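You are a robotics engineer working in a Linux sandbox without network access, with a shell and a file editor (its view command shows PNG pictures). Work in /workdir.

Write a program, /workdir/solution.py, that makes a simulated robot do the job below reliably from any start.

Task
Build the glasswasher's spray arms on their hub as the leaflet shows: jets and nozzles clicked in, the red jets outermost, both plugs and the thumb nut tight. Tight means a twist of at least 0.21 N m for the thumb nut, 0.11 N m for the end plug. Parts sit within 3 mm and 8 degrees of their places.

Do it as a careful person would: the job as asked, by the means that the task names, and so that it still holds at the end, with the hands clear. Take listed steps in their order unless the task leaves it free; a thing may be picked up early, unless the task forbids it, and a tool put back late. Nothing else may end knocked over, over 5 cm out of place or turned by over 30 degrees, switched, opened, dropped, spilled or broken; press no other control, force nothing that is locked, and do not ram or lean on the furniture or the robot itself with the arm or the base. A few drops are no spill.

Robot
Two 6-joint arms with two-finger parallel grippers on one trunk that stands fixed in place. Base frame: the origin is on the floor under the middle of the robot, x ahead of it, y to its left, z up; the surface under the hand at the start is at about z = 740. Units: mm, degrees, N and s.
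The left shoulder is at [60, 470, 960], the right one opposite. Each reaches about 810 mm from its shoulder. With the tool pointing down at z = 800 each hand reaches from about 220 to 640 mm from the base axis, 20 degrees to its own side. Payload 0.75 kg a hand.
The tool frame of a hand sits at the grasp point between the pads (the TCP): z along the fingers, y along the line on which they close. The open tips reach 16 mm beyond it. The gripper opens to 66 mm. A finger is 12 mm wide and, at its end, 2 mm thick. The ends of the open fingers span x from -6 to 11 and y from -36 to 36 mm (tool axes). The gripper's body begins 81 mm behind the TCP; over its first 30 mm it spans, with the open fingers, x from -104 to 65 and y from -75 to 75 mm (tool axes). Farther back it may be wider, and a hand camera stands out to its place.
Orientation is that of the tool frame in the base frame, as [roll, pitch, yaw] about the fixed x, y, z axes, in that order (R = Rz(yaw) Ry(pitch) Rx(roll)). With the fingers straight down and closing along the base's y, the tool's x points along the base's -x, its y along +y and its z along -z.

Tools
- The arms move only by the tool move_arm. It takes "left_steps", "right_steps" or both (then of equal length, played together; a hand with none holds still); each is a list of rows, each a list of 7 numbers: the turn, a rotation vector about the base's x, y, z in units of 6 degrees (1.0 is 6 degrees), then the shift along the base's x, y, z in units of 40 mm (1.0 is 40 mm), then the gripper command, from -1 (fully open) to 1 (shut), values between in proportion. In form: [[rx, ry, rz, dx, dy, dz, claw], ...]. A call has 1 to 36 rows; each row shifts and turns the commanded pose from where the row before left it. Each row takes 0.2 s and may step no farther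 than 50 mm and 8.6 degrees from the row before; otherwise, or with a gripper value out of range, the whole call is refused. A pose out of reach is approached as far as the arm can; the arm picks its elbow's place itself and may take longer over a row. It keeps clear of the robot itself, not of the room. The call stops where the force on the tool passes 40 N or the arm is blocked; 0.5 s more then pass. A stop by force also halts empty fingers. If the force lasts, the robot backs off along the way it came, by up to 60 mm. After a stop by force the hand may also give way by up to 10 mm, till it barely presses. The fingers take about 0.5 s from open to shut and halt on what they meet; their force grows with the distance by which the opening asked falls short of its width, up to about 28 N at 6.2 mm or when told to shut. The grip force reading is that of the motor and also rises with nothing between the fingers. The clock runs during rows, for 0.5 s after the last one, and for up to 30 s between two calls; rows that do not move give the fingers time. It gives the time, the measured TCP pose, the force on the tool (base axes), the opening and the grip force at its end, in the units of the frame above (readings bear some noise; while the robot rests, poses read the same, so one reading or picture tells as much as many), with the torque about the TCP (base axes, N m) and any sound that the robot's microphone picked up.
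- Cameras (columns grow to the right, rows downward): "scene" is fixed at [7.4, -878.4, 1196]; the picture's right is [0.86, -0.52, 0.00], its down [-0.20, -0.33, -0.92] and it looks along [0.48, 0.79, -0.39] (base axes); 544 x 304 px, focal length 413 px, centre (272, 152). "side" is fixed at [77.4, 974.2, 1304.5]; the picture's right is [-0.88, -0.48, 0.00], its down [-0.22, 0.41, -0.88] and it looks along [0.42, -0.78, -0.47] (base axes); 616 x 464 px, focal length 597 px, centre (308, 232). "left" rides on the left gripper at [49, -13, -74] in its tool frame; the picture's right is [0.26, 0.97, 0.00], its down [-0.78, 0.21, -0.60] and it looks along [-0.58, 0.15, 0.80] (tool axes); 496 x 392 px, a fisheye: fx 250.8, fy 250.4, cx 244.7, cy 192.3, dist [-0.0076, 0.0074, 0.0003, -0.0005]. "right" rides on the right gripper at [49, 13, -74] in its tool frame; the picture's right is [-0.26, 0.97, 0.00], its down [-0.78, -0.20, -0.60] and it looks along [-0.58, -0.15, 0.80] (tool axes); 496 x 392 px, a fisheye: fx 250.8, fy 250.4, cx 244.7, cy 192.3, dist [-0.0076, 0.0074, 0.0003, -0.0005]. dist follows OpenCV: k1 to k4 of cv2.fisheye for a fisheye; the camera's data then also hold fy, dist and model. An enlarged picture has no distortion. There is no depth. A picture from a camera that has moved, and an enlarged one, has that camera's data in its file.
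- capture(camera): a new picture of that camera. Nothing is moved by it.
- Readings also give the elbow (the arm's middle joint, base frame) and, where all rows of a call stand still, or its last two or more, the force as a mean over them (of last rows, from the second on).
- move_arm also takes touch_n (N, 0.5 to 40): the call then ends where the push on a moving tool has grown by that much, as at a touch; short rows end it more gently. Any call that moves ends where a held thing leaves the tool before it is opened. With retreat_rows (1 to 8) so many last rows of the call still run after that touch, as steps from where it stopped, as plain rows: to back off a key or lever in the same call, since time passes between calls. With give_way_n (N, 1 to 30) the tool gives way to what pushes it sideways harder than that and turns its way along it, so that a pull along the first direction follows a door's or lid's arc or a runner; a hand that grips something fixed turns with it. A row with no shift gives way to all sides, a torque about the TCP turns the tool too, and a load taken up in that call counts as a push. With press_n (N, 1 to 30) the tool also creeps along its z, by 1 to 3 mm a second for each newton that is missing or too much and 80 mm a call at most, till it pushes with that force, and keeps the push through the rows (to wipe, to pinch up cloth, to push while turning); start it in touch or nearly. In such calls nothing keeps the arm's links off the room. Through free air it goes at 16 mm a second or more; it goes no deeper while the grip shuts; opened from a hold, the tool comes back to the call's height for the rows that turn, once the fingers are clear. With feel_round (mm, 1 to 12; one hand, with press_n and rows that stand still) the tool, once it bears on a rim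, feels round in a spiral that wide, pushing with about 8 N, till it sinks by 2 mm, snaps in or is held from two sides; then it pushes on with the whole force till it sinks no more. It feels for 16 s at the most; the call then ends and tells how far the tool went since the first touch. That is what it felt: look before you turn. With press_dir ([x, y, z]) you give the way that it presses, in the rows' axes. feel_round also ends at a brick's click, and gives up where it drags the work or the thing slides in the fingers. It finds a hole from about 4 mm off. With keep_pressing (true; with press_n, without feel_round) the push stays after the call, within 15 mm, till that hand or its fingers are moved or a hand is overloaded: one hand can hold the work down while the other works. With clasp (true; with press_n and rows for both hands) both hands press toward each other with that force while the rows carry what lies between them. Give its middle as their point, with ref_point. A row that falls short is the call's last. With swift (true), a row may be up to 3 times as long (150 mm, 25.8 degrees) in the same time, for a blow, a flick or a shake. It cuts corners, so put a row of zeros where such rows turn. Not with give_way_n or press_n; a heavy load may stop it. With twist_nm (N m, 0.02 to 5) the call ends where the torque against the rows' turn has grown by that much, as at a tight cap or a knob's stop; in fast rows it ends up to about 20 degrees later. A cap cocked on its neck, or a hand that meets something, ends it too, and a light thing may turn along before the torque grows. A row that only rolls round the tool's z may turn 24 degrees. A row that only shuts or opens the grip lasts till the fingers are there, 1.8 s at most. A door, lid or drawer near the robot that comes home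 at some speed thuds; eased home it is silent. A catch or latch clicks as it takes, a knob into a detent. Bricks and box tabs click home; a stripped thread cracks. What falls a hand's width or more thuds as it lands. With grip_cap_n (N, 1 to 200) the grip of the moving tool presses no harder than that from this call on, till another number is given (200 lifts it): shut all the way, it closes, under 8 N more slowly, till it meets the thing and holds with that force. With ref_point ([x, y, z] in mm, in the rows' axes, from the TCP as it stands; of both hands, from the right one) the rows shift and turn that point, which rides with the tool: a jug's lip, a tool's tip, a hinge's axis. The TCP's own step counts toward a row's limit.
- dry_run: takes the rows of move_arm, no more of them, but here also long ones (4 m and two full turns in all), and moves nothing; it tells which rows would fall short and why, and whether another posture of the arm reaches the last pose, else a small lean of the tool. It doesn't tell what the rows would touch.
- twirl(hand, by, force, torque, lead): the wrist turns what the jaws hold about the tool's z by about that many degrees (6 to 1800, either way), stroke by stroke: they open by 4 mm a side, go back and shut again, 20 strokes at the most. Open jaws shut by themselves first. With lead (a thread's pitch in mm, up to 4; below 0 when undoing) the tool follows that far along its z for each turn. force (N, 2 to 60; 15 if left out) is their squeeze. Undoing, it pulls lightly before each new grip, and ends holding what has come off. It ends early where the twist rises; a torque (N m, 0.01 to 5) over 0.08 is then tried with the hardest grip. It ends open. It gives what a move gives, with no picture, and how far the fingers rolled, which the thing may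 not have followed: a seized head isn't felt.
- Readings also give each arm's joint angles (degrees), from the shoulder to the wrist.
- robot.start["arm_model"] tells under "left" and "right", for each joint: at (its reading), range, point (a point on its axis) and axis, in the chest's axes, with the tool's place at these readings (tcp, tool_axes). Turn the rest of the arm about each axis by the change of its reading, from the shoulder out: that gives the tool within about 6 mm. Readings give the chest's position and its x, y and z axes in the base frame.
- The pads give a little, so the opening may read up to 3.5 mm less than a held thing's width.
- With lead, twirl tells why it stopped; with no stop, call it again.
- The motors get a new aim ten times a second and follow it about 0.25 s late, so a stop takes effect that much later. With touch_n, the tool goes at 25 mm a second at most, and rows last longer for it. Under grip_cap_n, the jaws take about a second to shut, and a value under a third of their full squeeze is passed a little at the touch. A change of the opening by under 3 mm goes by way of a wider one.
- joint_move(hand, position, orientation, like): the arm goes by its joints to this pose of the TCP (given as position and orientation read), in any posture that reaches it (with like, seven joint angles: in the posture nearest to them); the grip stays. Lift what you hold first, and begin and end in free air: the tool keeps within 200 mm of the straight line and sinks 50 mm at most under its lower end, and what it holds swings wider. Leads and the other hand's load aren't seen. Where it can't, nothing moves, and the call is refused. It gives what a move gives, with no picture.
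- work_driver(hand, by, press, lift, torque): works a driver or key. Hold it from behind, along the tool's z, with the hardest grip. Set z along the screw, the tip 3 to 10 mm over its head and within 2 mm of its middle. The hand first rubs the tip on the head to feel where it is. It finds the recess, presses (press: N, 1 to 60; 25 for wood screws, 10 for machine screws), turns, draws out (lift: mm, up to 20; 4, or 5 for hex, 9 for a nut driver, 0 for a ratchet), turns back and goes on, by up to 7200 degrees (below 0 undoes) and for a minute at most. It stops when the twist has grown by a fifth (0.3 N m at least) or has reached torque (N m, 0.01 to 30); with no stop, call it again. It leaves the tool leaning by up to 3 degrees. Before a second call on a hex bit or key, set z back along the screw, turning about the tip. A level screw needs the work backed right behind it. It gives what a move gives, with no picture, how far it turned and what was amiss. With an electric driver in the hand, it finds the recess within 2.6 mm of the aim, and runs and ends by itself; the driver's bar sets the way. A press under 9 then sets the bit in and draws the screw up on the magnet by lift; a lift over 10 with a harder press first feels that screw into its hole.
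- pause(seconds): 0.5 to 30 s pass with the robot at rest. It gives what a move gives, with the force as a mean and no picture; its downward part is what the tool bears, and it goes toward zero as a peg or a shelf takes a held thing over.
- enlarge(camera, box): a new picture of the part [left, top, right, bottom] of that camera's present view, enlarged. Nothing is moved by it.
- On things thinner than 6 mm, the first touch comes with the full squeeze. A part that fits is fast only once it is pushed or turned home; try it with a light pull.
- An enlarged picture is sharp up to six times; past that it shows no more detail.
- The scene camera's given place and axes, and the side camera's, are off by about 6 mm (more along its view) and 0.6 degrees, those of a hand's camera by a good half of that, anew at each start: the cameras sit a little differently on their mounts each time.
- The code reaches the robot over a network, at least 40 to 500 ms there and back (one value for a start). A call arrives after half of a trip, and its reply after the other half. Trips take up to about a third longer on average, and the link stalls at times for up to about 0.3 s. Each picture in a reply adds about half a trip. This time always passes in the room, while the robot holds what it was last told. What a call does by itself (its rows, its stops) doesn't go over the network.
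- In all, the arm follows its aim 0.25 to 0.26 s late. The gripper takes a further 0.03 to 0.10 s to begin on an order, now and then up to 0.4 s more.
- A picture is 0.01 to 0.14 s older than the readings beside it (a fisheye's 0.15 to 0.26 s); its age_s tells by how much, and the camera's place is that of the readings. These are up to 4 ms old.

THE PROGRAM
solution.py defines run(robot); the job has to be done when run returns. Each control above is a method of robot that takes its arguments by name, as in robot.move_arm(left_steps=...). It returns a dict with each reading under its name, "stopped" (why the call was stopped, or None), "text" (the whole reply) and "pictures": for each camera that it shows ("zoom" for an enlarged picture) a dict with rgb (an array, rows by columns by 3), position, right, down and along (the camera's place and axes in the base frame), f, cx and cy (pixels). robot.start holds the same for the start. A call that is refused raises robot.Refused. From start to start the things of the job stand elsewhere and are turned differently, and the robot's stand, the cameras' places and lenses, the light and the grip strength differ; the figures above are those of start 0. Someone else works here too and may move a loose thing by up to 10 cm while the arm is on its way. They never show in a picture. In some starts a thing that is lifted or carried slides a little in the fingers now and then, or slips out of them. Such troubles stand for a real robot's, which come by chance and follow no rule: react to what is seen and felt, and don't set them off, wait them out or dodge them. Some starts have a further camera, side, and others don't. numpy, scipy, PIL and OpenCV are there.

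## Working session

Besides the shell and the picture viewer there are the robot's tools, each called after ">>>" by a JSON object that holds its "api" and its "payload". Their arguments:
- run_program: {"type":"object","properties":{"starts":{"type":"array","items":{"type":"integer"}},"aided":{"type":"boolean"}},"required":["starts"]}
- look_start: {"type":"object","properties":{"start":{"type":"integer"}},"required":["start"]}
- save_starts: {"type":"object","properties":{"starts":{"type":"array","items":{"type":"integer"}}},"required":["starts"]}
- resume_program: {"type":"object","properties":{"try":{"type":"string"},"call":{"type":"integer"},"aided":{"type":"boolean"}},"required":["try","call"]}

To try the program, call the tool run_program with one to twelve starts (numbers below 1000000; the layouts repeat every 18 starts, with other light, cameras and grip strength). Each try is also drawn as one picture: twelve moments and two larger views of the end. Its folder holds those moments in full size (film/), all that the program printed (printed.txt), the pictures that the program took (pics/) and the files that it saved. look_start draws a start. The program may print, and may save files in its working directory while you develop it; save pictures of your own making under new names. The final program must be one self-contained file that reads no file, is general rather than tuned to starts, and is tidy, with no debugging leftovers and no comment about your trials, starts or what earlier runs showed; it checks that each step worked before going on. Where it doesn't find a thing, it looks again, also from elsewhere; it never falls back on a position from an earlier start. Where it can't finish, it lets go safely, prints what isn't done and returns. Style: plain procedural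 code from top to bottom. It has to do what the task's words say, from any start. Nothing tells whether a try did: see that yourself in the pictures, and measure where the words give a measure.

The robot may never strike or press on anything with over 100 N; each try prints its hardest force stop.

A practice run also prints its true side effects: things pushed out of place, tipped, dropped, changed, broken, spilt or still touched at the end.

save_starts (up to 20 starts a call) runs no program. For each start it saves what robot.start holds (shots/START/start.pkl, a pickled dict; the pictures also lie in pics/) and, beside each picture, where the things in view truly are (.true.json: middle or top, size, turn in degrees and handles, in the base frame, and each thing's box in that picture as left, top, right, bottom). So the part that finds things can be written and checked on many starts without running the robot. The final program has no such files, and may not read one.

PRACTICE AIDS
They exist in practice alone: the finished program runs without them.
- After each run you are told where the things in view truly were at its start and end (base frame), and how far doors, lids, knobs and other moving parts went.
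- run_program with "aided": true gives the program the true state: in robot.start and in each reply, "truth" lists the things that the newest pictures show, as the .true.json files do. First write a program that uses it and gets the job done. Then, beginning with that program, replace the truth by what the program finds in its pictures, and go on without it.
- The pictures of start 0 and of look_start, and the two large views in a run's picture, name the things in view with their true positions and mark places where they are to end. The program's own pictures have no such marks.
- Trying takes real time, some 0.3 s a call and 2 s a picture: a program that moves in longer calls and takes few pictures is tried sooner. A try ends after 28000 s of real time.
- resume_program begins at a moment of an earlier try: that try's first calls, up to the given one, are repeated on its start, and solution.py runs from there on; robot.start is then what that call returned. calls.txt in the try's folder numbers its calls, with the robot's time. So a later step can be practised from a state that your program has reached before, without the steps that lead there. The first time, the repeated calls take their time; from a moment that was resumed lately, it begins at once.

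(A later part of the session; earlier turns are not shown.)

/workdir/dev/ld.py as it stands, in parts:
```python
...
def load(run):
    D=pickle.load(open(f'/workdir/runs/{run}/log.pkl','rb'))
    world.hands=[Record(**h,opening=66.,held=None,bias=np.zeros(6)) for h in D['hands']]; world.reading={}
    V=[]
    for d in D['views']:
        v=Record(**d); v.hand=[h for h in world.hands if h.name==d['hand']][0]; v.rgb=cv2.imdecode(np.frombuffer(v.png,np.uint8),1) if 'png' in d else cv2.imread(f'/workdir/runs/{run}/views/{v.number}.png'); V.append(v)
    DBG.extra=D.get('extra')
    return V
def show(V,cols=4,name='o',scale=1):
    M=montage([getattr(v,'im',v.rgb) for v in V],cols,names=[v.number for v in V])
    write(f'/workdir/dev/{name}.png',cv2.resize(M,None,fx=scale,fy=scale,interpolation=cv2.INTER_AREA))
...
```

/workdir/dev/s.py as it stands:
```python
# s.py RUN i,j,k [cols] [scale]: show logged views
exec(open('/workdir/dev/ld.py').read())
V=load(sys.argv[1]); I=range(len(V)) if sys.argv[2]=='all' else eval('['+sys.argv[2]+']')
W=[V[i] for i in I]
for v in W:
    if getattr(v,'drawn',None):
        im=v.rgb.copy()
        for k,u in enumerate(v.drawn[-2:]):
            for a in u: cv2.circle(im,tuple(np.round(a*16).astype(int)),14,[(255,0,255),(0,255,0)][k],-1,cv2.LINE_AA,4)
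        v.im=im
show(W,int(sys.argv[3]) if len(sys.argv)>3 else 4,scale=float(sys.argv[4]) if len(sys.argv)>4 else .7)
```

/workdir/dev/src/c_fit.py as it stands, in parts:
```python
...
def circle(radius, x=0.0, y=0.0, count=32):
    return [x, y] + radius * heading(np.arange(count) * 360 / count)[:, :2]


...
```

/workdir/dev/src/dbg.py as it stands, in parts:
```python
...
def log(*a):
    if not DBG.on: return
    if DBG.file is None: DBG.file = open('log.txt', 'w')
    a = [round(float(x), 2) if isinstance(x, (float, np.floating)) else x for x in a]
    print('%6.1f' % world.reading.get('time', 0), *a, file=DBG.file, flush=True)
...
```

>>> {"api": "run_program", "payload": {"starts": [18,19,20,21,22,23,24,25,26]}}

```text
start 18: the program ran to its end; ended at 405 s after 257 calls; force stops 3, the hardest at 47 N; side effects: sa plug0 is still touched; picture: runs/028_start18/film.png
truly, at the start (base frame, mm): spray arm hub middle [501.0, 114.0, 816.0], turned 77.0 degrees; scrap screen middle [551.0, -278.0, 757.0], turned -90.0 degrees; bearing ring middle [695.0, 560.0, 746.0], turned -22.0 degrees; wash arm middle [509.0, 306.0, 759.0], turned -1.0 degrees; spacer sleeve middle [344.0, 477.0, 761.0], turned -119.0 degrees; rinse arm middle [511.0, 381.0, 756.0], turned -91.0 degrees; thrust washer middle [339.0, 149.0, 744.0], turned 96.0 degrees; thumb nut middle [268.0, -389.0, 750.0], turned 133.0 degrees; wash jet middle [581.0, -59.0, 751.0], turned 150.0 degrees; wash jet middle [322.0, -77.0, 751.0], turned -138.0 degrees; wash jet middle [276.0, 37.0, 751.0], turned 13.0 degrees; wash jet middle [321.0, 4.0, 751.0], turned 120.0 degrees; drive jet middle [481.0, -471.0, 751.0], turned -5.0 degrees; drive jet middle [599.0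, -106.0, 751.0], turned -171.0 degrees; end plug middle [414.0, -117.0, 756.0], turned 151.0 degrees; end plug middle [522.0, -437.0, 756.0], turned 15.0 degrees
truly, at the end (base frame, mm): spray arm hub middle [468.0, 79.0, 816.0], turned 72.0 degrees; scrap screen middle [469.0, 79.0, 766.0], turned -104.0 degrees; bearing ring middle [468.0, 79.0, 802.0], turned -102.0 degrees; wash arm middle [468.0, 79.0, 819.0], turned -108.0 degrees; spacer sleeve middle [344.0, 477.0, 761.0], turned -119.0 degrees; rinse arm middle [511.0, 381.0, 756.0], turned -91.0 degrees; thrust washer middle [301.0, 230.0, 744.0], turned 78.0 degrees; thumb nut middle [268.0, -389.0, 750.0], turned 133.0 degrees; wash jet middle [581.0, -59.0, 751.0], turned 150.0 degrees; wash jet middle [322.0, -77.0, 751.0], turned -138.0 degrees; wash jet middle [276.0, 37.0, 751.0], turned 13.0 degrees; wash jet middle [289.0, 0.0, 751.0], turned 114.0 degrees; drive jet middle [481.0, -471.0, 751.0], turned -5.0 degrees; drive jet middle [599.0, -106.0, 751.0], turned -171.0 degrees; end plug middle [417.0, -75.0, 834.0], turned 145.0 degrees; end plug middle [522.0, -437.0, 756.0], turned 15.0 degrees
e None)
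    ~~~~~~~~~^^^^^^^^^^^^^^^^^^^^^^^^^^^^^^^^^^^^^^^^^
  File "solution.py", line 1966, in carry_out
    fit_on(hand, step)
    ~~~~~~^^^^^^^^^^^^
  File "solution.py", line 1943, in fit_on
    set_aside(hand)
    ~~~~~~~~~^^^^^^
  File "solution.py", line 1772, in set_aside
    raise RuntimeError(f"no place was found for the {part.kind}")
RuntimeError: no place was found for the end plug

start 19: the program ran to its end; ended at 2014 s after 1099 calls; force stops 0; side effects: none; picture: runs/028_start19/film.png
truly, at the start (base frame, mm): spray arm hub middle [545.0, 0.0, 816.0], turned -90.0 degrees; scrap screen middle [605.0, -370.0, 757.0], turned -90.0 degrees; bearing ring middle [623.0, 162.0, 746.0], turned 68.0 degrees; wash arm middle [540.0, 265.0, 759.0], turned 0.0 degrees; spacer sleeve middle [539.0, 140.0, 753.0], turned -57.0 degrees; rinse arm middle [540.0, 340.0, 756.0], turned -90.0 degrees; thrust washer middle [339.0, 200.0, 744.0], turned 75.0 degrees; thumb nut middle [582.0, -507.0, 750.0], turned 11.0 degrees; wash jet middle [367.0, -259.0, 755.0], turned 58.0 degrees; wash jet middle [432.0, -148.0, 751.0], turned 72.0 degrees; wash jet middle [337.0, -393.0, 751.0], turned 15.0 degrees; wash jet middle [367.0, -309.0, 755.0], turned 89.0 degrees; drive jet middle [575.0, -191.0, 751.0], turned -94.0 degrees; drive jet middle [379.0, -44.0, 751.0], turned 122.0 degrees; end plug middle [525.0, -183.0, 756.0], turned 77.0 degrees; end plug middle [546.0, -271.0, 760.0], turned -11.0 degrees
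truly, at the end (base frame, mm): spray arm hub middle [397.0, 51.0, 816.0], turned -96.0 degrees; scrap screen middle [397.0, 51.0, 766.0], turned -63.0 degrees; bearing ring middle [397.0, 51.0, 801.0], turned 37.0 degrees; wash arm middle [397.0, 50.0, 818.0], turned -99.0 degrees; spacer sleeve middle [548.0, 181.0, 753.0], turned -46.0 degrees; rinse arm middle [540.0, 340.0, 756.0], turned -90.0 degrees; thrust washer middle [373.0, 509.0, 744.0], turned -170.0 degrees; thumb nut middle [582.0, -507.0, 750.0], turned 11.0 degrees; wash jet middle [367.0, -259.0, 755.0], turned 58.0 degrees; wash jet middle [485.0, -95.0, 749.0], turned -12.0 degrees; wash jet middle [337.0, -393.0, 751.0], turned 15.0 degrees; wash jet middle [367.0, -309.0, 755.0], turned 89.0 degrees; drive jet middle [575.0, -191.0, 751.0], turned -94.0 degrees; drive jet middle [381.0, -179.0, 751.0], turned 115.0 degrees; end plug middle [508.0, 267.0, 764.0], turned 70.0 degrees; end plug middle [371.0, -109.0, 835.0], turned 28.0 degrees
Traceback (most recent call last):
  File "solution.py", line 2148, in guarded
    try: fn(robot)
         ~~^^^^^^^
  File "solution.py", line 2207, in main
    build()
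    ~~~~~^^
  File "solution.py", line 2120, in build
    raise RuntimeError(f"the {STEPS[step][0]} could not be fitted")
RuntimeError: the end plug could not be fitted

start 20: the program ran to its end; ended at 3230 s after 1591 calls; force stops 3, the hardest at 51 N; side effects: none; picture: runs/028_start20/film.png
truly, at the start (base frame, mm): spray arm hub middle [557.0, -203.0, 816.0], turned 8.0 degrees; scrap screen middle [555.0, -520.0, 757.0], turned -90.0 degrees; bearing ring middle [465.0, 20.0, 746.0], turned -133.0 degrees; wash arm middle [490.0, 115.0, 759.0], turned 0.0 degrees; spacer sleeve middle [574.0, 253.0, 761.0], turned 111.0 degrees; rinse arm middle [490.0, 190.0, 756.0], turned -90.0 degrees; thrust washer middle [392.0, 352.0, 744.0], turned 5.0 degrees; thumb nut middle [358.0, -336.0, 750.0], turned 18.0 degrees; wash jet middle [663.0, -351.0, 751.0], turned -156.0 degrees; wash jet middle [316.0, -114.0, 751.0], turned -143.0 degrees; wash jet middle [287.0, -400.0, 751.0], turned 2.0 degrees; wash jet middle [362.0, -667.0, 751.0], turned -152.0 degrees; drive jet middle [643.0, -402.0, 751.0], turned -15.0 degrees; drive jet middle [549.0, -334.0, 751.0], turned 127.0 degrees; end plug middle [316.0, -648.0, 756.0], turned 168.0 degrees; end plug middle [495.0, -404.0, 760.0], turned -77.0 degrees
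truly, at the end (base frame, mm): spray arm hub middle [396.0, -231.0, 816.0], turned 12.0 degrees; scrap screen middle [396.0, -231.0, 766.0], turned 10.0 degrees; bearing ring middle [396.0, -231.0, 801.0], turned 172.0 degrees; wash arm middle [396.0, -231.0, 818.0], turned 10.0 degrees; spacer sleeve middle [396.0, -231.0, 842.0], turned 68.0 degrees; rinse arm middle [396.0, -231.0, 863.0], turned 12.0 degrees; thrust washer middle [396.0, -231.0, 875.0], turned -33.0 degrees; thumb nut middle [396.0, -231.0, 889.0], turned -8.0 degrees; wash jet middle [475.0, -217.0, 831.0], turned -134.0 degrees; wash jet middle [349.0, -239.0, 831.0], turned -152.0 degrees; wash jet middle [317.0, -245.0, 831.0], turned 47.0 degrees; wash jet middle [443.0, -223.0, 831.0], turned -82.0 degrees; drive jet middle [506.0, -212.0, 831.0], turned 19.0 degrees; drive jet middle [286.0, -250.0, 831.0], turned 161.0 degrees; end plug middle [556.0, -203.0, 835.0], turned 158.0 degrees; end plug middle [237.0, -259.0, 835.0], turned -25.0 degrees
ALL DONE

start 21: the program ran to its end; ended at 1621 s after 936 calls; force stops 0; side effects: none; picture: runs/028_start21/film.png
truly, at the start (base frame, mm): spray arm hub middle [457.0, 28.0, 816.0], turned -83.0 degrees; scrap screen middle [555.0, -320.0, 757.0], turned -90.0 degrees; bearing ring middle [526.0, 448.0, 754.0], turned 5.0 degrees; wash arm middle [490.0, 315.0, 759.0], turned 0.0 degrees; spacer sleeve middle [565.0, 181.0, 753.0], turned -173.0 degrees; rinse arm middle [479.0, 596.0, 748.0], turned 90.0 degrees; thrust washer middle [634.0, 374.0, 752.0], turned -97.0 degrees; thumb nut middle [635.0, 63.0, 750.0], turned -61.0 degrees; wash jet middle [532.0, -417.0, 749.0], turned 133.0 degrees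; wash jet middle [671.0, -273.0, 751.0], turned 140.0 degrees; wash jet middle [523.0, -129.0, 751.0], turned -150.0 degrees; wash jet middle [281.0, -341.0, 751.0], turned 102.0 degrees; drive jet middle [438.0, -439.0, 751.0], turned 24.0 degrees; drive jet middle [421.0, -132.0, 751.0], turned 73.0 degrees; end plug middle [294.0, -101.0, 756.0], turned 71.0 degrees; end plug middle [312.0, -186.0, 760.0], turned -100.0 degrees
truly, at the end (base frame, mm): spray arm hub middle [423.0, 61.0, 816.0], turned -79.0 degrees; scrap screen middle [422.0, 61.0, 766.0], turned 11.0 degrees; bearing ring middle [423.0, 62.0, 801.0], turned -39.0 degrees; wash arm middle [423.0, 62.0, 818.0], turned -81.0 degrees; spacer sleeve middle [423.0, 62.0, 842.0], turned 172.0 degrees; rinse arm middle [423.0, 62.0, 863.0], turned 97.0 degrees; thrust washer middle [422.0, 62.0, 875.0], turned -138.0 degrees; thumb nut middle [423.0, 61.0, 889.0], turned 17.0 degrees; wash jet middle [411.0, 141.0, 831.0], turned -37.0 degrees; wash jet middle [415.0, 109.0, 831.0], turned 152.0 degrees; wash jet middle [430.0, 14.0, 831.0], turned 177.0 degrees; wash jet middle [434.0, -18.0, 831.0], turned 22.0 degrees; drive jet middle [406.0, 172.0, 831.0], turned 157.0 degrees; drive jet middle [439.0, -49.0, 831.0], turned 76.0 degrees; end plug middle [447.0, -99.0, 835.0], turned 67.0 degrees; end plug middle [399.0, 222.0, 835.0], turned -110.0 degrees
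ALL DONE

start 22: the program ran to its end; ended at 1888 s after 977 calls; force stops 0; side effects: none; picture: runs/028_start22/film.png
truly, at the start (base frame, mm): spray arm hub middle [501.0, 55.0, 816.0], turned -92.0 degrees; scrap screen middle [555.0, -320.0, 757.0], turned -90.0 degrees; bearing ring middle [667.0, 342.0, 754.0], turned -31.0 degrees; wash arm middle [645.0, 62.0, 751.0], turned -89.0 degrees; spacer sleeve middle [400.0, 354.0, 761.0], turned 5.0 degrees; rinse arm middle [478.0, 509.0, 756.0], turned 81.0 degrees; thrust washer middle [345.0, 129.0, 744.0], turned -180.0 degrees; thumb nut middle [406.0, -116.0, 750.0], turned 36.0 degrees; wash jet middle [599.0, -206.0, 755.0], turned 126.0 degrees; wash jet middle [331.0, 7.0, 751.0], turned 123.0 degrees; wash jet middle [335.0, -77.0, 751.0], turned -13.0 degrees; wash jet middle [398.0, 53.0, 751.0], turned 64.0 degrees; drive jet middle [382.0, 6.0, 751.0], turned 116.0 degrees; drive jet middle [271.0, -335.0, 751.0], turned -29.0 degrees; end plug middle [277.0, -405.0, 756.0], turned -52.0 degrees; end plug middle [352.0, -132.0, 752.0], turned -170.0 degrees
truly, at the end (base frame, mm): spray arm hub middle [399.0, 95.0, 816.0], turned -84.0 degrees; scrap screen middle [400.0, 96.0, 766.0], turned -90.0 degrees; bearing ring middle [399.0, 95.0, 801.0], turned -63.0 degrees; wash arm middle [399.0, 95.0, 818.0], turned -87.0 degrees; spacer sleeve middle [400.0, 354.0, 761.0], turned 5.0 degrees; rinse arm middle [478.0, 509.0, 756.0], turned 81.0 degrees; thrust washer middle [310.0, 256.0, 744.0], turned -174.0 degrees; thumb nut middle [521.0, -222.0, 754.0], turned 17.0 degrees; wash jet middle [599.0, -206.0, 755.0], turned 126.0 degrees; wash jet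 middle [303.0, -42.0, 751.0], turned 122.0 degrees; wash jet middle [335.0, -77.0, 751.0], turned -13.0 degrees; wash jet middle [291.0, 8.0, 751.0], turned 45.0 degrees; drive jet middle [506.0, 249.0, 751.0], turned 151.0 degrees; drive jet middle [271.0, -335.0, 751.0], turned -29.0 degrees; end plug middle [408.0, -67.0, 835.0], turned 0.0 degrees; end plug middle [387.0, 256.0, 840.0], turned -147.0 degrees
Traceback (most recent call last):
  File "solution.py", line 2148, in guarded
    try: fn(robot)
         ~~^^^^^^^
  File "solution.py", line 2207, in main
    build()
    ~~~~~^^
  File "solution.py", line 2120, in build
    raise RuntimeError(f"the {STEPS[step][0]} could not be fitted")
RuntimeError: the end plug could not be fitted

start 23: the program ran to its end; ended at 2160 s after 1532 calls; force stops 0; side effects: none; picture: runs/028_start23/film.png
truly, at the start (base frame, mm): spray arm hub middle [435.0, 169.0, 816.0], turned 91.0 degrees; scrap screen middle [555.0, -220.0, 757.0], turned -90.0 degrees; bearing ring middle [620.0, 569.0, 754.0], turned 165.0 degrees; wash arm middle [651.0, 160.0, 751.0], turned -95.0 degrees; spacer sleeve middle [356.0, 326.0, 753.0], turned -36.0 degrees; rinse arm middle [488.0, 507.0, 756.0], turned -90.0 degrees; thrust washer middle [660.0, 495.0, 752.0], turned 118.0 degrees; thumb nut middle [574.0, 45.0, 750.0], turned 148.0 degrees; wash jet middle [583.0, 108.0, 751.0], turned -20.0 degrees; wash jet middle [516.0, -130.0, 755.0], turned 156.0 degrees; wash jet middle [483.0, -355.0, 751.0], turned 109.0 degrees; wash jet middle [304.0, -331.0, 751.0], turned 82.0 degrees; drive jet middle [312.0, 61.0, 751.0], turned 167.0 degrees; drive jet middle [314.0, -212.0, 755.0], turned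 -41.0 degrees; end plug middle [347.0, -2.0, 756.0], turned 113.0 degrees; end plug middle [286.0, -105.0, 756.0], turned 34.0 degrees
truly, at the end (base frame, mm): spray arm hub middle [441.0, 101.0, 816.0], turned 91.0 degrees; scrap screen middle [440.0, 101.0, 766.0], turned -167.0 degrees; bearing ring middle [441.0, 101.0, 801.0], turned 115.0 degrees; wash arm middle [441.0, 101.0, 818.0], turned -89.0 degrees; spacer sleeve middle [441.0, 101.0, 842.0], turned -52.0 degrees; rinse arm middle [441.0, 101.0, 863.0], turned -86.0 degrees; thrust washer middle [441.0, 101.0, 875.0], turned 87.0 degrees; thumb nut middle [441.0, 101.0, 889.0], turned -54.0 degrees; wash jet middle [441.0, 53.0, 831.0], turned -47.0 degrees; wash jet middle [441.0, 21.0, 831.0], turned 165.0 degrees; wash jet middle [440.0, 149.0, 831.0], turned -175.0 degrees; wash jet middle [440.0, 181.0, 831.0], turned 134.0 degrees; drive jet middle [440.0, 213.0, 831.0], turned -155.0 degrees; drive jet middle [442.0, -11.0, 831.0], turned 71.0 degrees; end plug middle [442.0, -61.0, 835.0], turned 115.0 degrees; end plug middle [439.0, 263.0, 835.0], turned 108.0 degrees
ALL DONE

start 24: the program ran to its end; ended at 1060 s after 716 calls; force stops 0; side effects: none; picture: runs/028_start24/film.png
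truly, at the start (base frame, mm): spray arm hub middle [565.0, 150.0, 816.0], turned -23.0 degrees; scrap screen middle [605.0, -270.0, 757.0], turned -90.0 degrees; bearing ring middle [544.0, 511.0, 754.0], turned 7.0 degrees; wash arm middle [540.0, 365.0, 759.0], turned 0.0 degrees; spacer sleeve middle [583.0, 602.0, 753.0], turned -107.0 degrees; rinse arm middle [540.0, 440.0, 756.0], turned -90.0 degrees; thrust washer middle [432.0, 496.0, 752.0], turned -47.0 degrees; thumb nut middle [670.0, -79.0, 750.0], turned 98.0 degrees; wash jet middle [515.0, 6.0, 751.0], turned -133.0 degrees; wash jet middle [365.0, -241.0, 753.0], turned 75.0 degrees; wash jet middle [412.0, -60.0, 751.0], turned 59.0 degrees; wash jet middle [451.0, -72.0, 751.0], turned 75.0 degrees; drive jet middle [338.0, -285.0, 751.0], turned -31.0 degrees; drive jet middle [341.0, 14.0, 751.0], turned 146.0 degrees; end plug middle [383.0, -410.0, 756.0], turned 83.0 degrees; end plug middle [741.0, -213.0, 756.0], turned -145.0 degrees
truly, at the end (base frame, mm): spray arm hub middle [434.0, 190.0, 816.0], turned -18.0 degrees; scrap screen middle [433.0, 190.0, 766.0], turned -120.0 degrees; bearing ring middle [433.0, 190.0, 801.0], turned -32.0 degrees; wash arm middle [433.0, 190.0, 818.0], turned -19.0 degrees; spacer sleeve middle [583.0, 602.0, 753.0], turned -107.0 degrees; rinse arm middle [540.0, 440.0, 756.0], turned -90.0 degrees; thrust washer middle [432.0, 496.0, 752.0], turned -47.0 degrees; thumb nut middle [670.0, -79.0, 750.0], turned 98.0 degrees; wash jet middle [515.0, 6.0, 751.0], turned -133.0 degrees; wash jet middle [365.0, -241.0, 753.0], turned 75.0 degrees; wash jet middle [452.0, -400.0, 751.0], turned 23.0 degrees; wash jet middle [514.0, -61.0, 749.0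], turned 99.0 degrees; drive jet middle [338.0, -285.0, 751.0], turned -31.0 degrees; drive jet middle [539.0, 154.0, 831.0], turned 175.0 degrees; end plug middle [587.0, 138.0, 835.0], turned -174.0 degrees; end plug middle [280.0, 243.0, 835.0], turned -31.0 degrees
Traceback (most recent call last):
  File "solution.py", line 2148, in guarded
    try: fn(robot)
         ~~^^^^^^^
  File "solution.py", line 2207, in main
    build()
    ~~~~~^^
  File "solution.py", line 2120, in build
    raise RuntimeError(f"the {STEPS[step][0]} could not be fitted")
RuntimeError: the red jet could not be fitted

start 25: the program ran to its end; ended at 1693 s after 1177 calls; force stops 0; side effects: none; picture: runs/028_start25/film.png
truly, at the start (base frame, mm): spray arm hub middle [564.0, 45.0, 816.0], turned -73.0 degrees; scrap screen middle [543.0, -309.0, 757.0], turned -8.0 degrees; bearing ring middle [561.0, 218.0, 746.0], turned -145.0 degrees; wash arm middle [473.0, 346.0, 759.0], turned -4.0 degrees; spacer sleeve middle [336.0, 170.0, 753.0], turned 46.0 degrees; rinse arm middle [477.0, 421.0, 756.0], turned -94.0 degrees; thrust washer middle [462.0, 202.0, 744.0], turned 135.0 degrees; thumb nut middle [316.0, -123.0, 750.0], turned -158.0 degrees; wash jet middle [673.0, -185.0, 751.0], turned -128.0 degrees; wash jet middle [591.0, -185.0, 755.0], turned 13.0 degrees; wash jet middle [469.0, -177.0, 756.0], turned 78.0 degrees; wash jet middle [346.0, 107.0, 751.0], turned -133.0 degrees; drive jet middle [420.0, -419.0, 751.0], turned 108.0 degrees; drive jet middle [540.0, -136.0, 751.0], turned 130.0 degrees; end plug middle [407.0, -131.0, 756.0], turned -91.0 degrees; end plug middle [355.0, -49.0, 756.0], turned -159.0 degrees
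truly, at the end (base frame, mm): spray arm hub middle [395.0, 90.0, 816.0], turned -73.0 degrees; scrap screen middle [395.0, 90.0, 766.0], turned -45.0 degrees; bearing ring middle [395.0, 90.0, 801.0], turned -173.0 degrees; wash arm middle [395.0, 91.0, 818.0], turned -76.0 degrees; spacer sleeve middle [526.0, 256.0, 753.0], turned 70.0 degrees; rinse arm middle [477.0, 421.0, 756.0], turned -94.0 degrees; thrust washer middle [427.0, 258.0, 744.0], turned 148.0 degrees; thumb nut middle [316.0, -123.0, 750.0], turned -158.0 degrees; wash jet middle [673.0, -185.0, 751.0], turned -128.0 degrees; wash jet middle [591.0, -184.0, 755.0], turned 12.0 degrees; wash jet middle [469.0, -177.0, 756.0], turned 77.0 degrees; wash jet middle [476.0, 256.0, 751.0], turned -108.0 degrees; drive jet middle [420.0, -419.0, 751.0], turned 108.0 degrees; drive jet middle [540.0, -136.0, 751.0], turned 130.0 degrees; end plug middle [433.0, -67.0, 835.0], turned -79.0 degrees; end plug middle [357.0, 248.0, 835.0], turned -119.0 degrees
Traceback (most recent call last):
  File "solution.py", line 2148, in guarded
    try: fn(robot)
         ~~^^^^^^^
  File "solution.py", line 2207, in main
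    build()
    ~~~~~^^
  File "solution.py", line 2120, in build
    raise RuntimeError(f"the {STEPS[step][0]} could not be fitted")
RuntimeError: the end plug could not be fitted

start 26: the program ran to its end; ended at 1227 s after 719 calls; force stops 1, the hardest at 40 N; side effects: none; picture: runs/028_start26/film.png
truly, at the start (base frame, mm): spray arm hub middle [496.0, 166.0, 816.0], turned -96.0 degrees; scrap screen middle [555.0, -270.0, 757.0], turned -90.0 degrees; bearing ring middle [543.0, 598.0, 746.0], turned 150.0 degrees; wash arm middle [653.0, 121.0, 751.0], turned -95.0 degrees; spacer sleeve middle [456.0, 374.0, 761.0], turned -171.0 degrees; rinse arm middle [490.0, 440.0, 756.0], turned -90.0 degrees; thrust washer middle [439.0, 501.0, 752.0], turned -152.0 degrees; thumb nut middle [380.0, 105.0, 750.0], turned 103.0 degrees; wash jet middle [398.0, -302.0, 758.0], turned -28.0 degrees; wash jet middle [528.0, -138.0, 755.0], turned -131.0 degrees; wash jet middle [653.0, -344.0, 751.0], turned -163.0 degrees; wash jet middle [290.0, -144.0, 751.0], turned -109.0 degrees; drive jet middle [375.0, -382.0, 751.0], turned -141.0 degrees; drive jet middle [484.0, -163.0, 755.0], turned 117.0 degrees; end plug middle [702.0, -163.0, 756.0], turned 22.0 degrees; end plug middle [273.0, -188.0, 756.0], turned 67.0 degrees
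truly, at the end (base frame, mm): spray arm hub middle [350.0, 169.0, 816.0], turned -98.0 degrees; scrap screen middle [350.0, 169.0, 766.0], turned -85.0 degrees; bearing ring middle [350.0, 169.0, 801.0], turned 117.0 degrees; wash arm middle [350.0, 169.0, 818.0], turned -98.0 degrees; spacer sleeve middle [350.0, 169.0, 842.0], turned 171.0 degrees; rinse arm middle [350.0, 169.0, 863.0], turned -98.0 degrees; thrust washer middle [439.0, 501.0, 752.0], turned -152.0 degrees; thumb nut middle [529.0, 372.0, 758.0], turned 139.0 degrees; wash jet middle [361.0, 248.0, 831.0], turned -135.0 degrees; wash jet middle [343.0, 121.0, 831.0], turned -103.0 degrees; wash jet middle [338.0, 90.0, 831.0], turned -111.0 degrees; wash jet middle [357.0, 216.0, 831.0], turned -96.0 degrees; drive jet middle [366.0, 280.0, 831.0], turned -122.0 degrees; drive jet middle [334.0, 58.0, 831.0], turned -177.0 degrees; end plug middle [373.0, 329.0, 835.0], turned 70.0 degrees; end plug middle [326.0, 8.0, 835.0], turned 96.0 degrees
in play
    reply = call("move_arm", **rows, **options)
  File "solution.py", line 133, in call
    reply = getattr(world.robot, name)(**arguments)
           ~~~~~~~~~~~~^^
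Refused: row 8 steps farther than a row can; nothing moved
```

```bash
cd /workdir; cat > dev/l.sh <<'E'
#!/bin/bash
# l.sh RUN t0 t1 [width]: filtered log
grep -v "glide\|capture\|outline\|spots\|route tight" /workdir/runs/$1/log.txt | awk -v a=$2 -v b=$3 '$1+0>=a && $1+0<=b && $1 ~ /^[0-9]+\.[0-9]$/' | sed 's/  */ /g' | cut -c1-${4:-150}
E
chmod +x dev/l.sh; dev/l.sh 028_start18 100 500 | awk '/LEG/{n++} 1' | tail -60
```

```text
 227.1 at -1 2 [-0.5 -0.8 -0.1] [ 1. -0.2 6.1]
 231.9 carrier v 41 [408.2 133.1 740.6] d [ 0.3 -0. 0. ] [-0.1 -0.1 -0. ] sup 0.63 493
 231.9 seated? 1 v 43 [-0.6 -0.6 -0.2] tilt 0.45 sup 0.68
 231.9 CHECKPOINT 1 call 129
 231.9 LEG 2 wash arm [506.8 307.8 748.5] left [ 0. 0. 180. 0.] to [408.2 133.1 806.6] cost 0.34
 237.3 inspect wash arm v 44 [507.6 308.4 748.2] d [ 0.8 0.5 -0.3] tilt 0.08 sup 0.89 
 242.2 grip 45.6 33.3
 248.8 held v 45 [-0.7 0.2 0.5] [ 0.3 -1.2 0.1] sup 0.74
 248.8 carrier v 46 [408.1 134.1 740.3] d [-0.1 1.1 -0.3] [ 0. -0. 0.1] sup 0.48 149
 255.3 at 55 0 [-1.5 -0.1 55.7] [ 1.3 -1.4 -1.5]
 257.3 at 0 0 [-1.7 -0.2 1.8] [-0.4 -1.6 -1.1]
 258.3 at -1 2 [-1.6 -0.2 0.5] [-0.1 0.1 4.4]
 263.0 carrier v 48 [407.8 132.3 740.5] d [-0.3 -1.9 0.2] [ 0.1 0.1 -0.1] sup 0.83 496
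 263.0 seated? 2 v 50 [ 0.4 -0.1 0.1] tilt 0.46 sup 0.7
 263.0 CHECKPOINT 2 call 151
 263.0 LEG 3 end plug [ 414. -116. 740.] right [ 7.5 0. 48. 0. ] to [361.1 -22.5 818.3] cost 0.17
 274.4 inspect end plug v 51 [ 412.2 -113.6 739.2] d [-1.8 2.4 -0.8] tilt 2.63 sup 0.71 0.83
 279.1 grip 23.3 32.5
 283.6 held v 52 [-0.4 0.7 0.1] [-0.4 4. 0.1] sup 0.6
 283.6 carrier v 53 [407. 135.5 806.3] d [-1.2 3. -0.3] [ 0.2 -0.2 -0.2] sup 0.79 268
 288.7 at 3 0 [-0.6 -0. 3.6] [0.2 1. 2.1]
 289.7 at 3 1.5 [-0.8 -0.2 1.6] [-1.2 -2.8 1.5]
 292.9 at 3 1.5 wiggle [-1.5 2.1 0.1] [-2.6 -2.4 -0.3]
 292.9 held v 55 [ 1. -0.5 -0.6] [ 0.1 3.3 -0. ] sup 0.61
 292.9 carrier v 56 [407.2 136.2 806.4] d [0.2 0.7 0.1] [ 1.6 -0.6 -0.5] sup 0.89 292
 292.9 entered? [-2.9 0.2 5.4] tilt 5.18
 292.9 thread start 90
 305.1 carrier v 58 [407.9 137. 806. ] d [ 0.7 0.8 -0.3] [-0.4 0.1 0.6] sup 0.67 267
 305.1 seated? 3 v 60 [-0.7 2.3 7.8] tilt 0.93 sup 0.63
 305.1 strokes 1.82 right [ 0. 0. 130. 0. 0. 0. -20. 0.]
 312.6 carrier v 61 [407.3 136.9 806.1] d [-0.5 -0. 0.1] [ 0.2 0.4 -1.4] sup 0.79 162
 312.6 seated? 3 v 63 [-2.2 -1.6 9.3] tilt 1.02 sup 0.68
 312.6 LEG 3 end plug [357.9 -18.4 821.2] right [ 7.5 0. 300. 0. ] to [356. -17. 813.4] cost 0.17
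 318.1 inspect end plug v 64 [356.9 -18.6 821.3] d [-0.9 -0.2 0.1] tilt 1.25 sup 0.71 0.76
 318.1 carrier v 65 [407.6 137.4 805.6] d [ 0.2 0.4 -0.5] [-0.7 0.1 0.6] sup 0.81 282
 318.1 seated? 3 v 67 [2.7 5.7 3.1] tilt 1.25 sup 0.69
 325.5 grip 23.4 32.7
 329.4 held v 68 [ 0.9 -0.9 0.4] [0. 5.2 0. ] sup 0.57
 329.4 carrier v 69 [405.2 128.9 805.6] d [-2.8 -3.3 -0.9] [-0.9 0. 0.1] sup 0.71 278
 339.5 RETRY 3
 341.1 held v 71 [ 2.8 1.7 -1.5] [-0.6 5.8 0.2] sup 0.47
 341.1 carrier v 72 [402.7 126.5 807.3] d [-2.5 -2.4 1.7] [-1.7 0.1 -0.5] sup 0.86 307
 351.2 RETRY 3
 352.8 held v 74 [ 3.1 -0.4 -1.8] [ 0.1 5.8 -0.1] sup 0.51
 352.8 carrier v 75 [403.8 128.2 806.8] d [-4.1 -4. 0.3] [-1.9 0.5 2.8] sup 0.8 266
 362.9 RETRY 3
 364.5 held v 77 [ 2.7 0.1 -1.2] [-0. 4.9 0. ] sup 0.45
 364.5 carrier v 78 [404.2 128.4 806.5] d [-3.7 -3.8 -0. ] [-2.1 0.4 2.9] sup 0.77 248
 374.7 RETRY 3
 376.1 held v 80 [ 2.3 0.4 -2. ] [-0. 4.8 0. ] sup 0.45
 376.1 carrier v 81 [404.6 129.9 806.8] d [-3.4 -2.3 0.3] [-2.3 0.3 2.6] sup 0.82 225
 386.1 RETRY 3
 387.6 held v 83 [ 1.8 0.1 -1.6] [ 0.1 3.4 -0.1] sup 0.44
 391.2 move_arm stopped in row 11 (right hand): the force on the tool passed its limit at 40 N (the readings are from after the stop); the commanded p
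 395.0 held v 84 [ 1.3 0.9 -6.8] [-0.4 15.5 0.6] sup 0.35
 398.1 held v 85 [-3.5 -2.1 -3.5] [ 1.2 -2.7 -1.5] sup 0.43
 401.0 move_arm stopped in row 7 (right hand): the force on the tool passed its limit at 40 N (the readings are from after the stop); the commanded po
 403.8 move_arm stopped in row 6 (right hand): the force on the tool passed its limit at 47 N (the readings are from after the stop); the commanded po
 404.8 Traceback (most recent call last):
 404.8 cpu 25.86 MB 251 wall 586.93
```

```bash
cd /workdir; python3 dev/s.py 028_start18 52,55,56,60,63,64,67,68,69,71 5 0.55
```

```text
(no output)
```

View /workdir/dev/o.png

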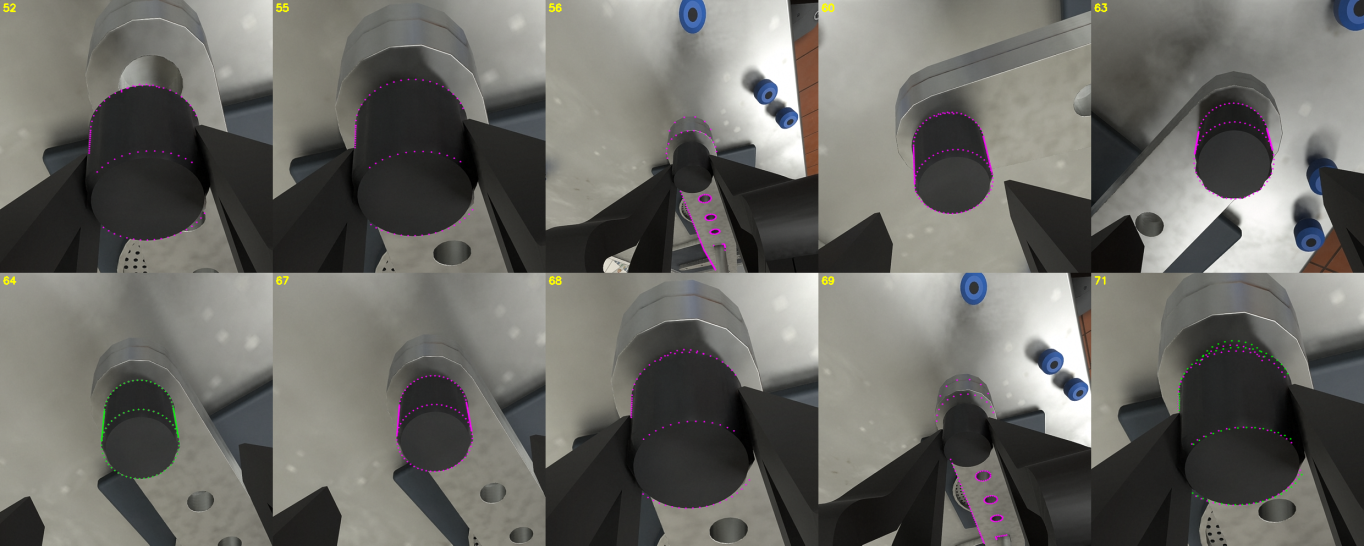

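```bash
cd /workdir; for s in 19 22 25; do echo == $s; dev/l.sh 028_start$s 0 5000 125 | awk '/CHECKPOINT 3/{f=1} f' | grep -v " at \|held v\|carrier v\| grip " | head -42; done
```

```text
== 19
 458.6 CHECKPOINT 3 call 284
 458.6 LEG None end plug [ 526. -186. 740.] right [22.5 0. 48. 0. ] to [510. -40. 740.] cost 7.36
 463.3 inspect end plug v 76 [ 523.6 -186.2 744.1] d [-2.4 -0.2 4.1] tilt 4.68 sup 0.64 0.85
 477.9 inspect end plug v 78 [509.7 -39.2 745. ] d [-0.6 -0.8 0.3] tilt 1.42 sup 0.67 0.84
 477.9 LEG 4 end plug [509.7 -39.2 745. ] left [ 30. 0. 288. 0.] to [419.1 210.8 825.9] cost 1.97
 488.1 inspect end plug v 79 [510.4 -35.5 742.9] d [ 0.6 3.7 -2.1] tilt 4.64 sup 0.7 0.85
 488.1 LEG 4 end plug [510.4 -35.5 742.9] left [ 37.5 0. 288. 0. ] to [419.1 210.8 825.9] cost 2.28
 489.8 inspect end plug v 80 [511. -36.7 742.8] d [ 0.7 -1.1 -0.1] tilt 3.19 sup 0.61 0.81
 510.2 entered? [-0.1 -0.6 12.4] tilt 1.45
 514.8 entered? [-0.2 -0.9 12.6] tilt 0.78
 514.8 RETRY 4
 526.8 entered? [-2.1 -0.7 13.4] tilt 1.92
 531.6 entered? [-2.9 -1.9 12.9] tilt 0.73
 531.6 RETRY 4
 540.5 entered? [-1.9 -1.6 13.3] tilt 1.87
 545.4 entered? [-2.4 -3. 13. ] tilt 0.94
 545.4 RETRY 4
 555.2 entered? [-2.4 0.6 13. ] tilt 1.91
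 560.0 entered? [-2.5 -0.8 12.5] tilt 0.74
 560.0 RETRY 4
 570.8 entered? [-1.6 0.3 13.3] tilt 1.92
 575.8 entered? [-2.1 -1.4 12.8] tilt 0.81
 575.8 RETRY 4
 588.1 inspect end plug v 128 [511.5 268.7 749.7] d [ 0.8 -0.4 -1. ] tilt 3.56 sup 0.0 0.47
 588.1 SURVEY
 647.8 LEG None end plug [ 702. -606. 740.] right [ 30. 0. 348. 0.] to [510. -40. 740.] cost 8.18
 666.0 inspect end plug v 151 [ 690.8 -624.1 748.3] d [-11.2 -18.1 8.3] tilt 50.24 sup 0.0 0.35
 668.7 inspect end plug v 152 [ 684.7 -614.6 742. ] d [-17.3 -8.6 2. ] tilt 40.22 sup 0.0 0.45
 668.7 SURVEY
 727.6 LEG None end plug [ 400. -404. 754.] right [15. 0. 60. 0.] to [510. -40. 740.] cost 7.9
 743.1 inspect end plug v 175 [ 396.2 -405.5 751.5] d [-3.8 -1.5 -2.5] tilt 21.95 sup 0.21 0.8
 745.7 inspect end plug v 176 [ 388.6 -413. 750. ] d [-11.4 -9. -4. ] tilt 16.89 sup 0.53 0.8
 745.7 LEG None end plug [ 388.6 -413. 750. ] right [ 22.5 0. 264. 0. ] to [510. -40. 740.] cost 7.97
 753.2 inspect end plug v 177 [ 401.1 -444.9 770. ] d [ 12.5 -31.9 19.9] tilt 120.79 sup 0.0 0.23
 755.9 inspect end plug v 178 [ 390.3 -441.6 763. ] d [ 1.7 -28.6 12.9] tilt 88.59 sup 0.0 0.24
 755.9 SURVEY
 815.7 LEG None end plug [444. -58. 740.] right [ 22.5 0. 120. 0. ] to [510. -40. 740.] cost 7.98
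 832.5 inspect end plug v 201 [430.1 -90.5 755.2] d [-13.9 -32.5 15.2] tilt 112.59 sup 0.22 0.66
 835.3 inspect end plug v 202 [419.8 -72. 743.2] d [-24.2 -14. 3.2] tilt 26.42 sup 0.29 0.57
 835.3 SURVEY
 896.4 LEG 4 end plug [350. -78. 740.] left [ 30. 0. 348. 0.] to [428.3 209. 809.2] cost 1.51
 914.1 inspect end plug v 225 [349. -60.4 742.7] d [-1. 17.6 2.7] tilt 13.41 sup 0.0 0.08
== 22
 595.5 CHECKPOINT 3 call 347
 595.5 LEG 4 end plug [ 352.2 -145.9 750.6] left [-52.5 0. 264. 0. ] to [382.6 259.5 818. ] cost 4.83
 608.1 inspect end plug v 88 [ 351.9 -143.8 752.9] d [-0.3 2. 2.2] tilt 93.79 sup 0.62 0.72
 608.1 LEG 4 end plug [ 351.9 -143.8 752.9] left [-60. 0. 264. 0.] to [382.6 259.5 818. ] cost 5.72
 616.9 inspect end plug v 89 [ 351.9 -143.2 753.4] d [-0. 0.7 0.5] tilt 93.82 sup 0.6 0.72
 641.0 entered? [-1.4 1.1 8.2] tilt 2.81
 647.2 entered? [-8.4 1.2 2.5] tilt 19.8
 647.2 RETRY 4
 661.0 entered? [-3.4 1.7 1.8] tilt 4.32
 661.0 thread start 90
 670.9 seated? 4 v 107 [0.5 2.5 3.8] tilt 2.1 sup 0.64
 670.9 strokes 1.83 left [ 0. 0. 40. 0. 0. 0. -110. 0.]
 675.2 seated? 4 v 110 [1.1 1. 2. ] tilt 0.99 sup 0.23
 675.2 LEG 4 end plug [390. 259.3 815.1] left [ 7.5 0. 228. 0. ] to [393.6 259.9 812.8] cost 0.2
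 680.1 inspect end plug v 111 [395.2 253.2 813.3] d [ 5.2 -6.1 -1.9] tilt 19.92 sup 0.0 0.25
 683.5 inspect end plug v 112 [399.5 257.8 815.2] d [ 9.6 -1.5 0.1] tilt 23.18 sup 0.0 0.29
 683.5 SURVEY
 745.8 LEG None end plug [ 684. -552. 740.] right [ 22.5 0. 348. 0. ] to [290. -70. 740.] cost 5.03
 762.0 inspect end plug v 135 [ 666.8 -544.5 762.8] d [-17.2 7.5 22.8] tilt 91.57 sup 0.0 0.23
 765.1 inspect end plug v 136 [ 673.7 -559.9 742.6] d [-10.3 -7.9 2.6] tilt 36.66 sup 0.0 0.28
 765.1 SURVEY
 827.3 SURVEY
 900.7 SURVEY
 973.9 SURVEY
1049.0 LEG 4 end plug [402. -18. 740.] left [52.5 0. 0. 0. ] to [393.6 259.9 812.8] cost 6.65
1065.8 inspect end plug v 225 [403.3 -19.5 759.9] d [ 1.3 -1.5 19.9] tilt 97.47 sup 0.0 0.24
1068.8 inspect end plug v 226 [434.9 -12.1 749.8] d [32.9 5.9 9.8] tilt 71.65 sup 0.0 0.14
1068.8 SURVEY
1133.1 SURVEY
1207.0 LEG 4 end plug [246. 140. 740.] left [ 7.5 0. 216. 0. ] to [393.6 259.9 812.8] cost 0.44
1227.4 inspect end plug v 271 [235.6 150.6 741.8] d [-10.4 10.6 1.8] tilt 20.64 sup 0.65 0.56
1227.4 LEG 4 end plug [235.6 150.6 741.8] left [ 0. 0. 300. 0.] to [393.6 259.9 812.8] cost 0.32
1233.5 inspect end plug v 272 [213.8 175.4 754. ] d [-21.8 24.8 12.2] tilt 87.62 sup 0.4 0.61
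1233.5 LEG 4 end plug [213.8 175.4 754. ] left [-52.5 0. 204. 0. ] to [393.6 259.9 812.8] cost 4.96
1240.2 inspect end plug v 273 [217.5 175.5 745.8] d [ 3.7 0.2 -8.2] tilt 50.83 sup 0.0 0.09
1243.2 inspect end plug v 274 [221.1 175.1 744.9] d [ 7.3 -0.3 -9.1] tilt 54.55 sup 0.0 0.09
1243.2 SURVEY
1308.7 SURVEY
1381.9 SURVEY
1453.9 SURVEY
1525.9 SURVEY
1598.1 SURVEY
== 25
1132.9 CHECKPOINT 3 call 678
1132.9 LEG 4 end plug [362. -80. 740.] left [ 22.5 0. 300. 0. ] to [358.5 250.2 820.4] cost 0.6
1144.3 inspect end plug v 278 [360.9 -79. 741.2] d [-1.1 1. 1.2] tilt 4.91 sup 0.63 0.86
1164.5 entered? [-1.1 -1.7 10.5] tilt 1.94
1169.0 entered? [-1.6 -2.2 10.6] tilt 1.32
1169.0 RETRY 4
1179.0 entered? [0.7 0.8 5.7] tilt 3.32
1179.0 thread start 90
1190.8 seated? 4 v 296 [ 1.7 -0.8 6.1] tilt 0.88 sup 0.68
1190.8 strokes 1.81 left [ 0. 0. 40. 0. 0. 0. -110. 0.]
1197.2 seated? 4 v 299 [0.3 1.6 8. ] tilt 1.54 sup 0.68
1207.8 stroke False False 0.06 -149.62 23.6 [ 1.2 -0.6 32.9] [ 2.1 -0.5 -1.2]
1222.6 stroke False False 0.08 -149.82 23.4 [ 0.3 -0.1 32.5] [ 2.8 -0.9 0.1]
1237.7 stroke False False 0.08 -149.82 23.4 [ 0.8 -1. 33. ] [ 2.3 -2. 0.1]
1252.9 stroke False False 0.04 -149.72 23.6 [ 0.6 -1. 33.3] [ 4.4 -3.3 -0.3]
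1269.0 stroke False False 0.02 -149.81 23.4 [ 1.6 -0.5 33.6] [ 3.5 -1.7 0.2]
1283.7 stroke False False 0.06 -149.72 23.4 [ 0.9 -0.3 33.3] [ 2.9 -1.4 -1.4]
1298.0 move_arm stopped in row 15 (left hand): the torque grew by the amount asked; the commanded pose is now the measured on
1298.8 stroke True False -0.06 -94.23 23.2 [ 2.8 -0.9 33.9] [ 0.6 -1.1 -0.2]
1307.8 twist 0.35 [-1.6 2.3 2.6]
1307.8 stroke False True 0.35 -4.52 23.6 [ 3.3 2.4 32.9] [-1.6 2.3 2.6]
1312.9 seated? 4 v 302 [0.7 1.3 3. ] tilt 1.61 sup 0.65
1312.9 strokes 1.84 left [ 0. 0. 40. 0. 0. 0. -110. 0.]
1315.2 seated? 4 v 305 [0.1 1.4 3.7] tilt 1.4 sup 0.68
1320.4 move_arm stopped in row 3 (left hand): the torque grew by the amount asked; the commanded pose is now the measured one
1321.2 stroke True False -0.08 -0.92 23.6 [ 2.7 2. 33.8] [ 0.6 -0.3 1.1]
1327.4 twist 0.36 [-1. -0.3 2.9]
1327.4 stroke False True 0.36 -4.72 23.6 [ 2.6 1.9 33.2] [-1. -0.3 2.9]
1332.5 seated? 4 v 308 [0.7 1.1 3.2] tilt 1.93 sup 0.67
1332.5 strokes 1.84 left [ 0. 0. 40. 0. 0. 0. -110. 0.]
1334.7 seated? 4 v 311 [0.2 1.5 4. ] tilt 1.56 sup 0.68
1340.0 move_arm stopped in row 3 (left hand): the torque grew by the amount asked; the commanded pose is now the measured one
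1340.8 stroke True False -0.1 -1.12 23.6 [ 1.6 1.8 32.3] [0.5 0.2 0.8]
1346.8 twist 0.37 [-1.2 0.7 3.5]
1346.8 stroke False True 0.37 -4.22 23.6 [ 3.1 2.1 34.3] [-1.2 0.7 3.5]
1351.9 seated? 4 v 314 [0.6 1.3 3.5] tilt 1.86 sup 0.67
1351.9 strokes 1.82 left [ 0. 0. 40. 0. 0. 0. -110. 0.]
1353.9 seated? 4 v 317 [0.2 1.5 4. ] tilt 1.59 sup 0.67
1359.4 move_arm stopped in row 3 (left hand): the torque grew by the amount asked; the commanded pose is now the measured one
1360.2 stroke True False -0.12 -1.72 23.6 [ 1.9 1.2 34.2] [-0.9 0.6 0.9]
1366.2 twist 0.33 [-0.5 -0.5 3. ]
1366.2 stroke False True 0.33 -4.32 23.6 [ 2.7 1.7 33.4] [-0.5 -0.5 3. ]
```

```bash
cd /workdir; cat > dev/g.py <<'E'
# g.py RUN:i,j RUN:k ... [c=cols] [s=scale] [g=gamma] [d=0/1]: views of several runs
exec(open('/workdir/dev/ld.py').read())
O=dict(c=4,s=.6,g=1,d=1); W=[]
for a in sys.argv[1:]:
    if '=' in a: O[a[0]]=float(a[2:])
for a in sys.argv[1:]:
    if '=' in a: continue
    r,I=a.split(':'); D=pickle.load(open(f'/workdir/runs/{r}/log.pkl','rb'))['views']
    for i in eval('['+I+']'):
        d=D[i]; im=cv2.imread(f'/workdir/runs/{r}/views/{i}.png'); im=np.uint8(255*(im/255.)**O['g'])
        for k,u in enumerate(d.get('drawn',[])[-1:] if O['d'] else []):
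            for p in u: cv2.circle(im,tuple(np.round(p*16).astype(int)),14,(255,0,255),-1,cv2.LINE_AA,4)
        W.append(Record(im=im,rgb=im,number=f'{r[-2:]}:{i}'))
show(W,int(O['c']),scale=O['s'])
E
python3 dev/g.py 028_start19:76,78,80,81,128 028_start22:110,111 028_start25:278,302,305 c=5 s=.6 g=.55 d=0
```

```text
(no output)
```

View /workdir/dev/o.png

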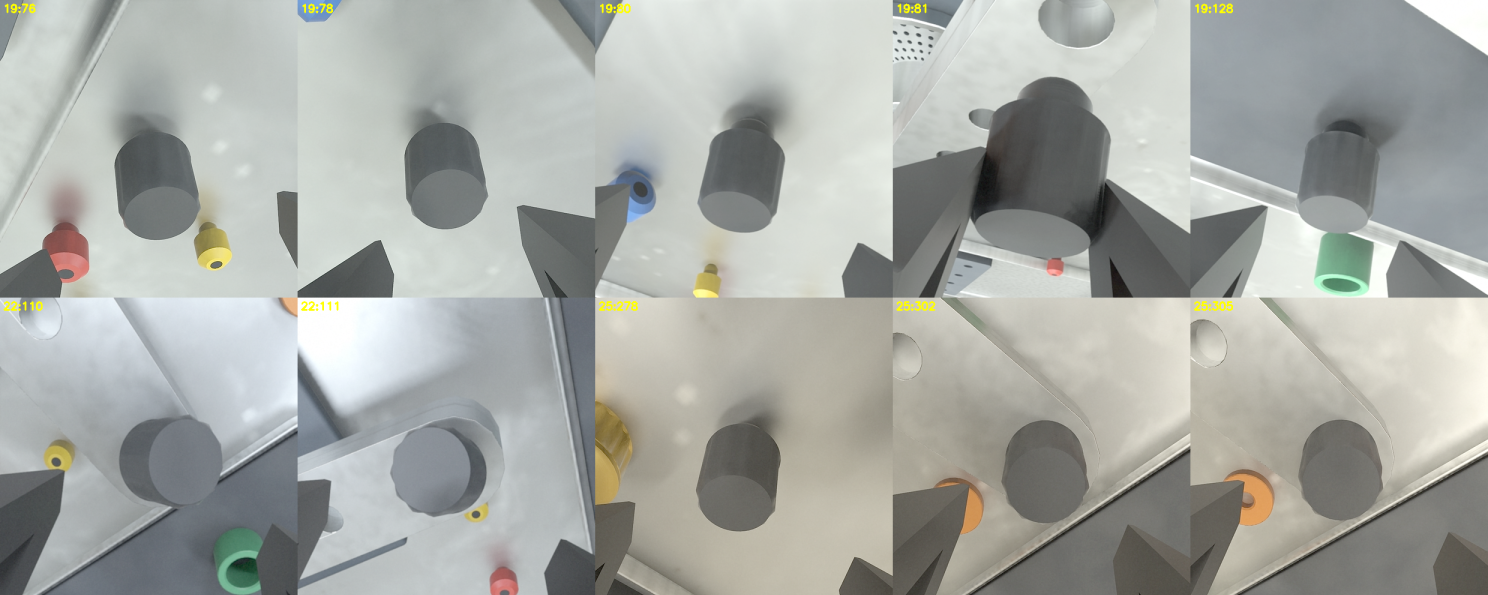

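```bash
cd /workdir; python3 - <<'E'
import json,glob
f=sorted(glob.glob('shots/0/**/*.true.json',recursive=True))[0]
T=json.load(open(f)); T=T if isinstance(T,list) else T.get('things',T)
seen=set()
for t in T:
    if t['name'] not in seen: seen.add(t['name']); print(t['name'],t.get('size'))
E
python3 dev/g.py 028_start19:80,81 028_start22:89 c=3 s=1 g=.5 d=0
```

```text
spray arm hub [200.0, 140.0, 152.0]
scrap screen [117.0, 117.0, 26.0]
bearing ring [40.0, 40.0, 12.0]
wash arm [360.0, 46.0, 22.0]
spacer sleeve [30.0, 30.0, 26.0]
rinse arm [36.0, 280.0, 16.0]
thrust washer [30.0, 30.0, 8.0]
thumb nut [32.0, 32.0, 20.0]
wash jet [18.0, 18.0, 23.0]
drive jet [18.0, 18.0, 23.0]
end plug [25.0, 25.0, 32.0]
```

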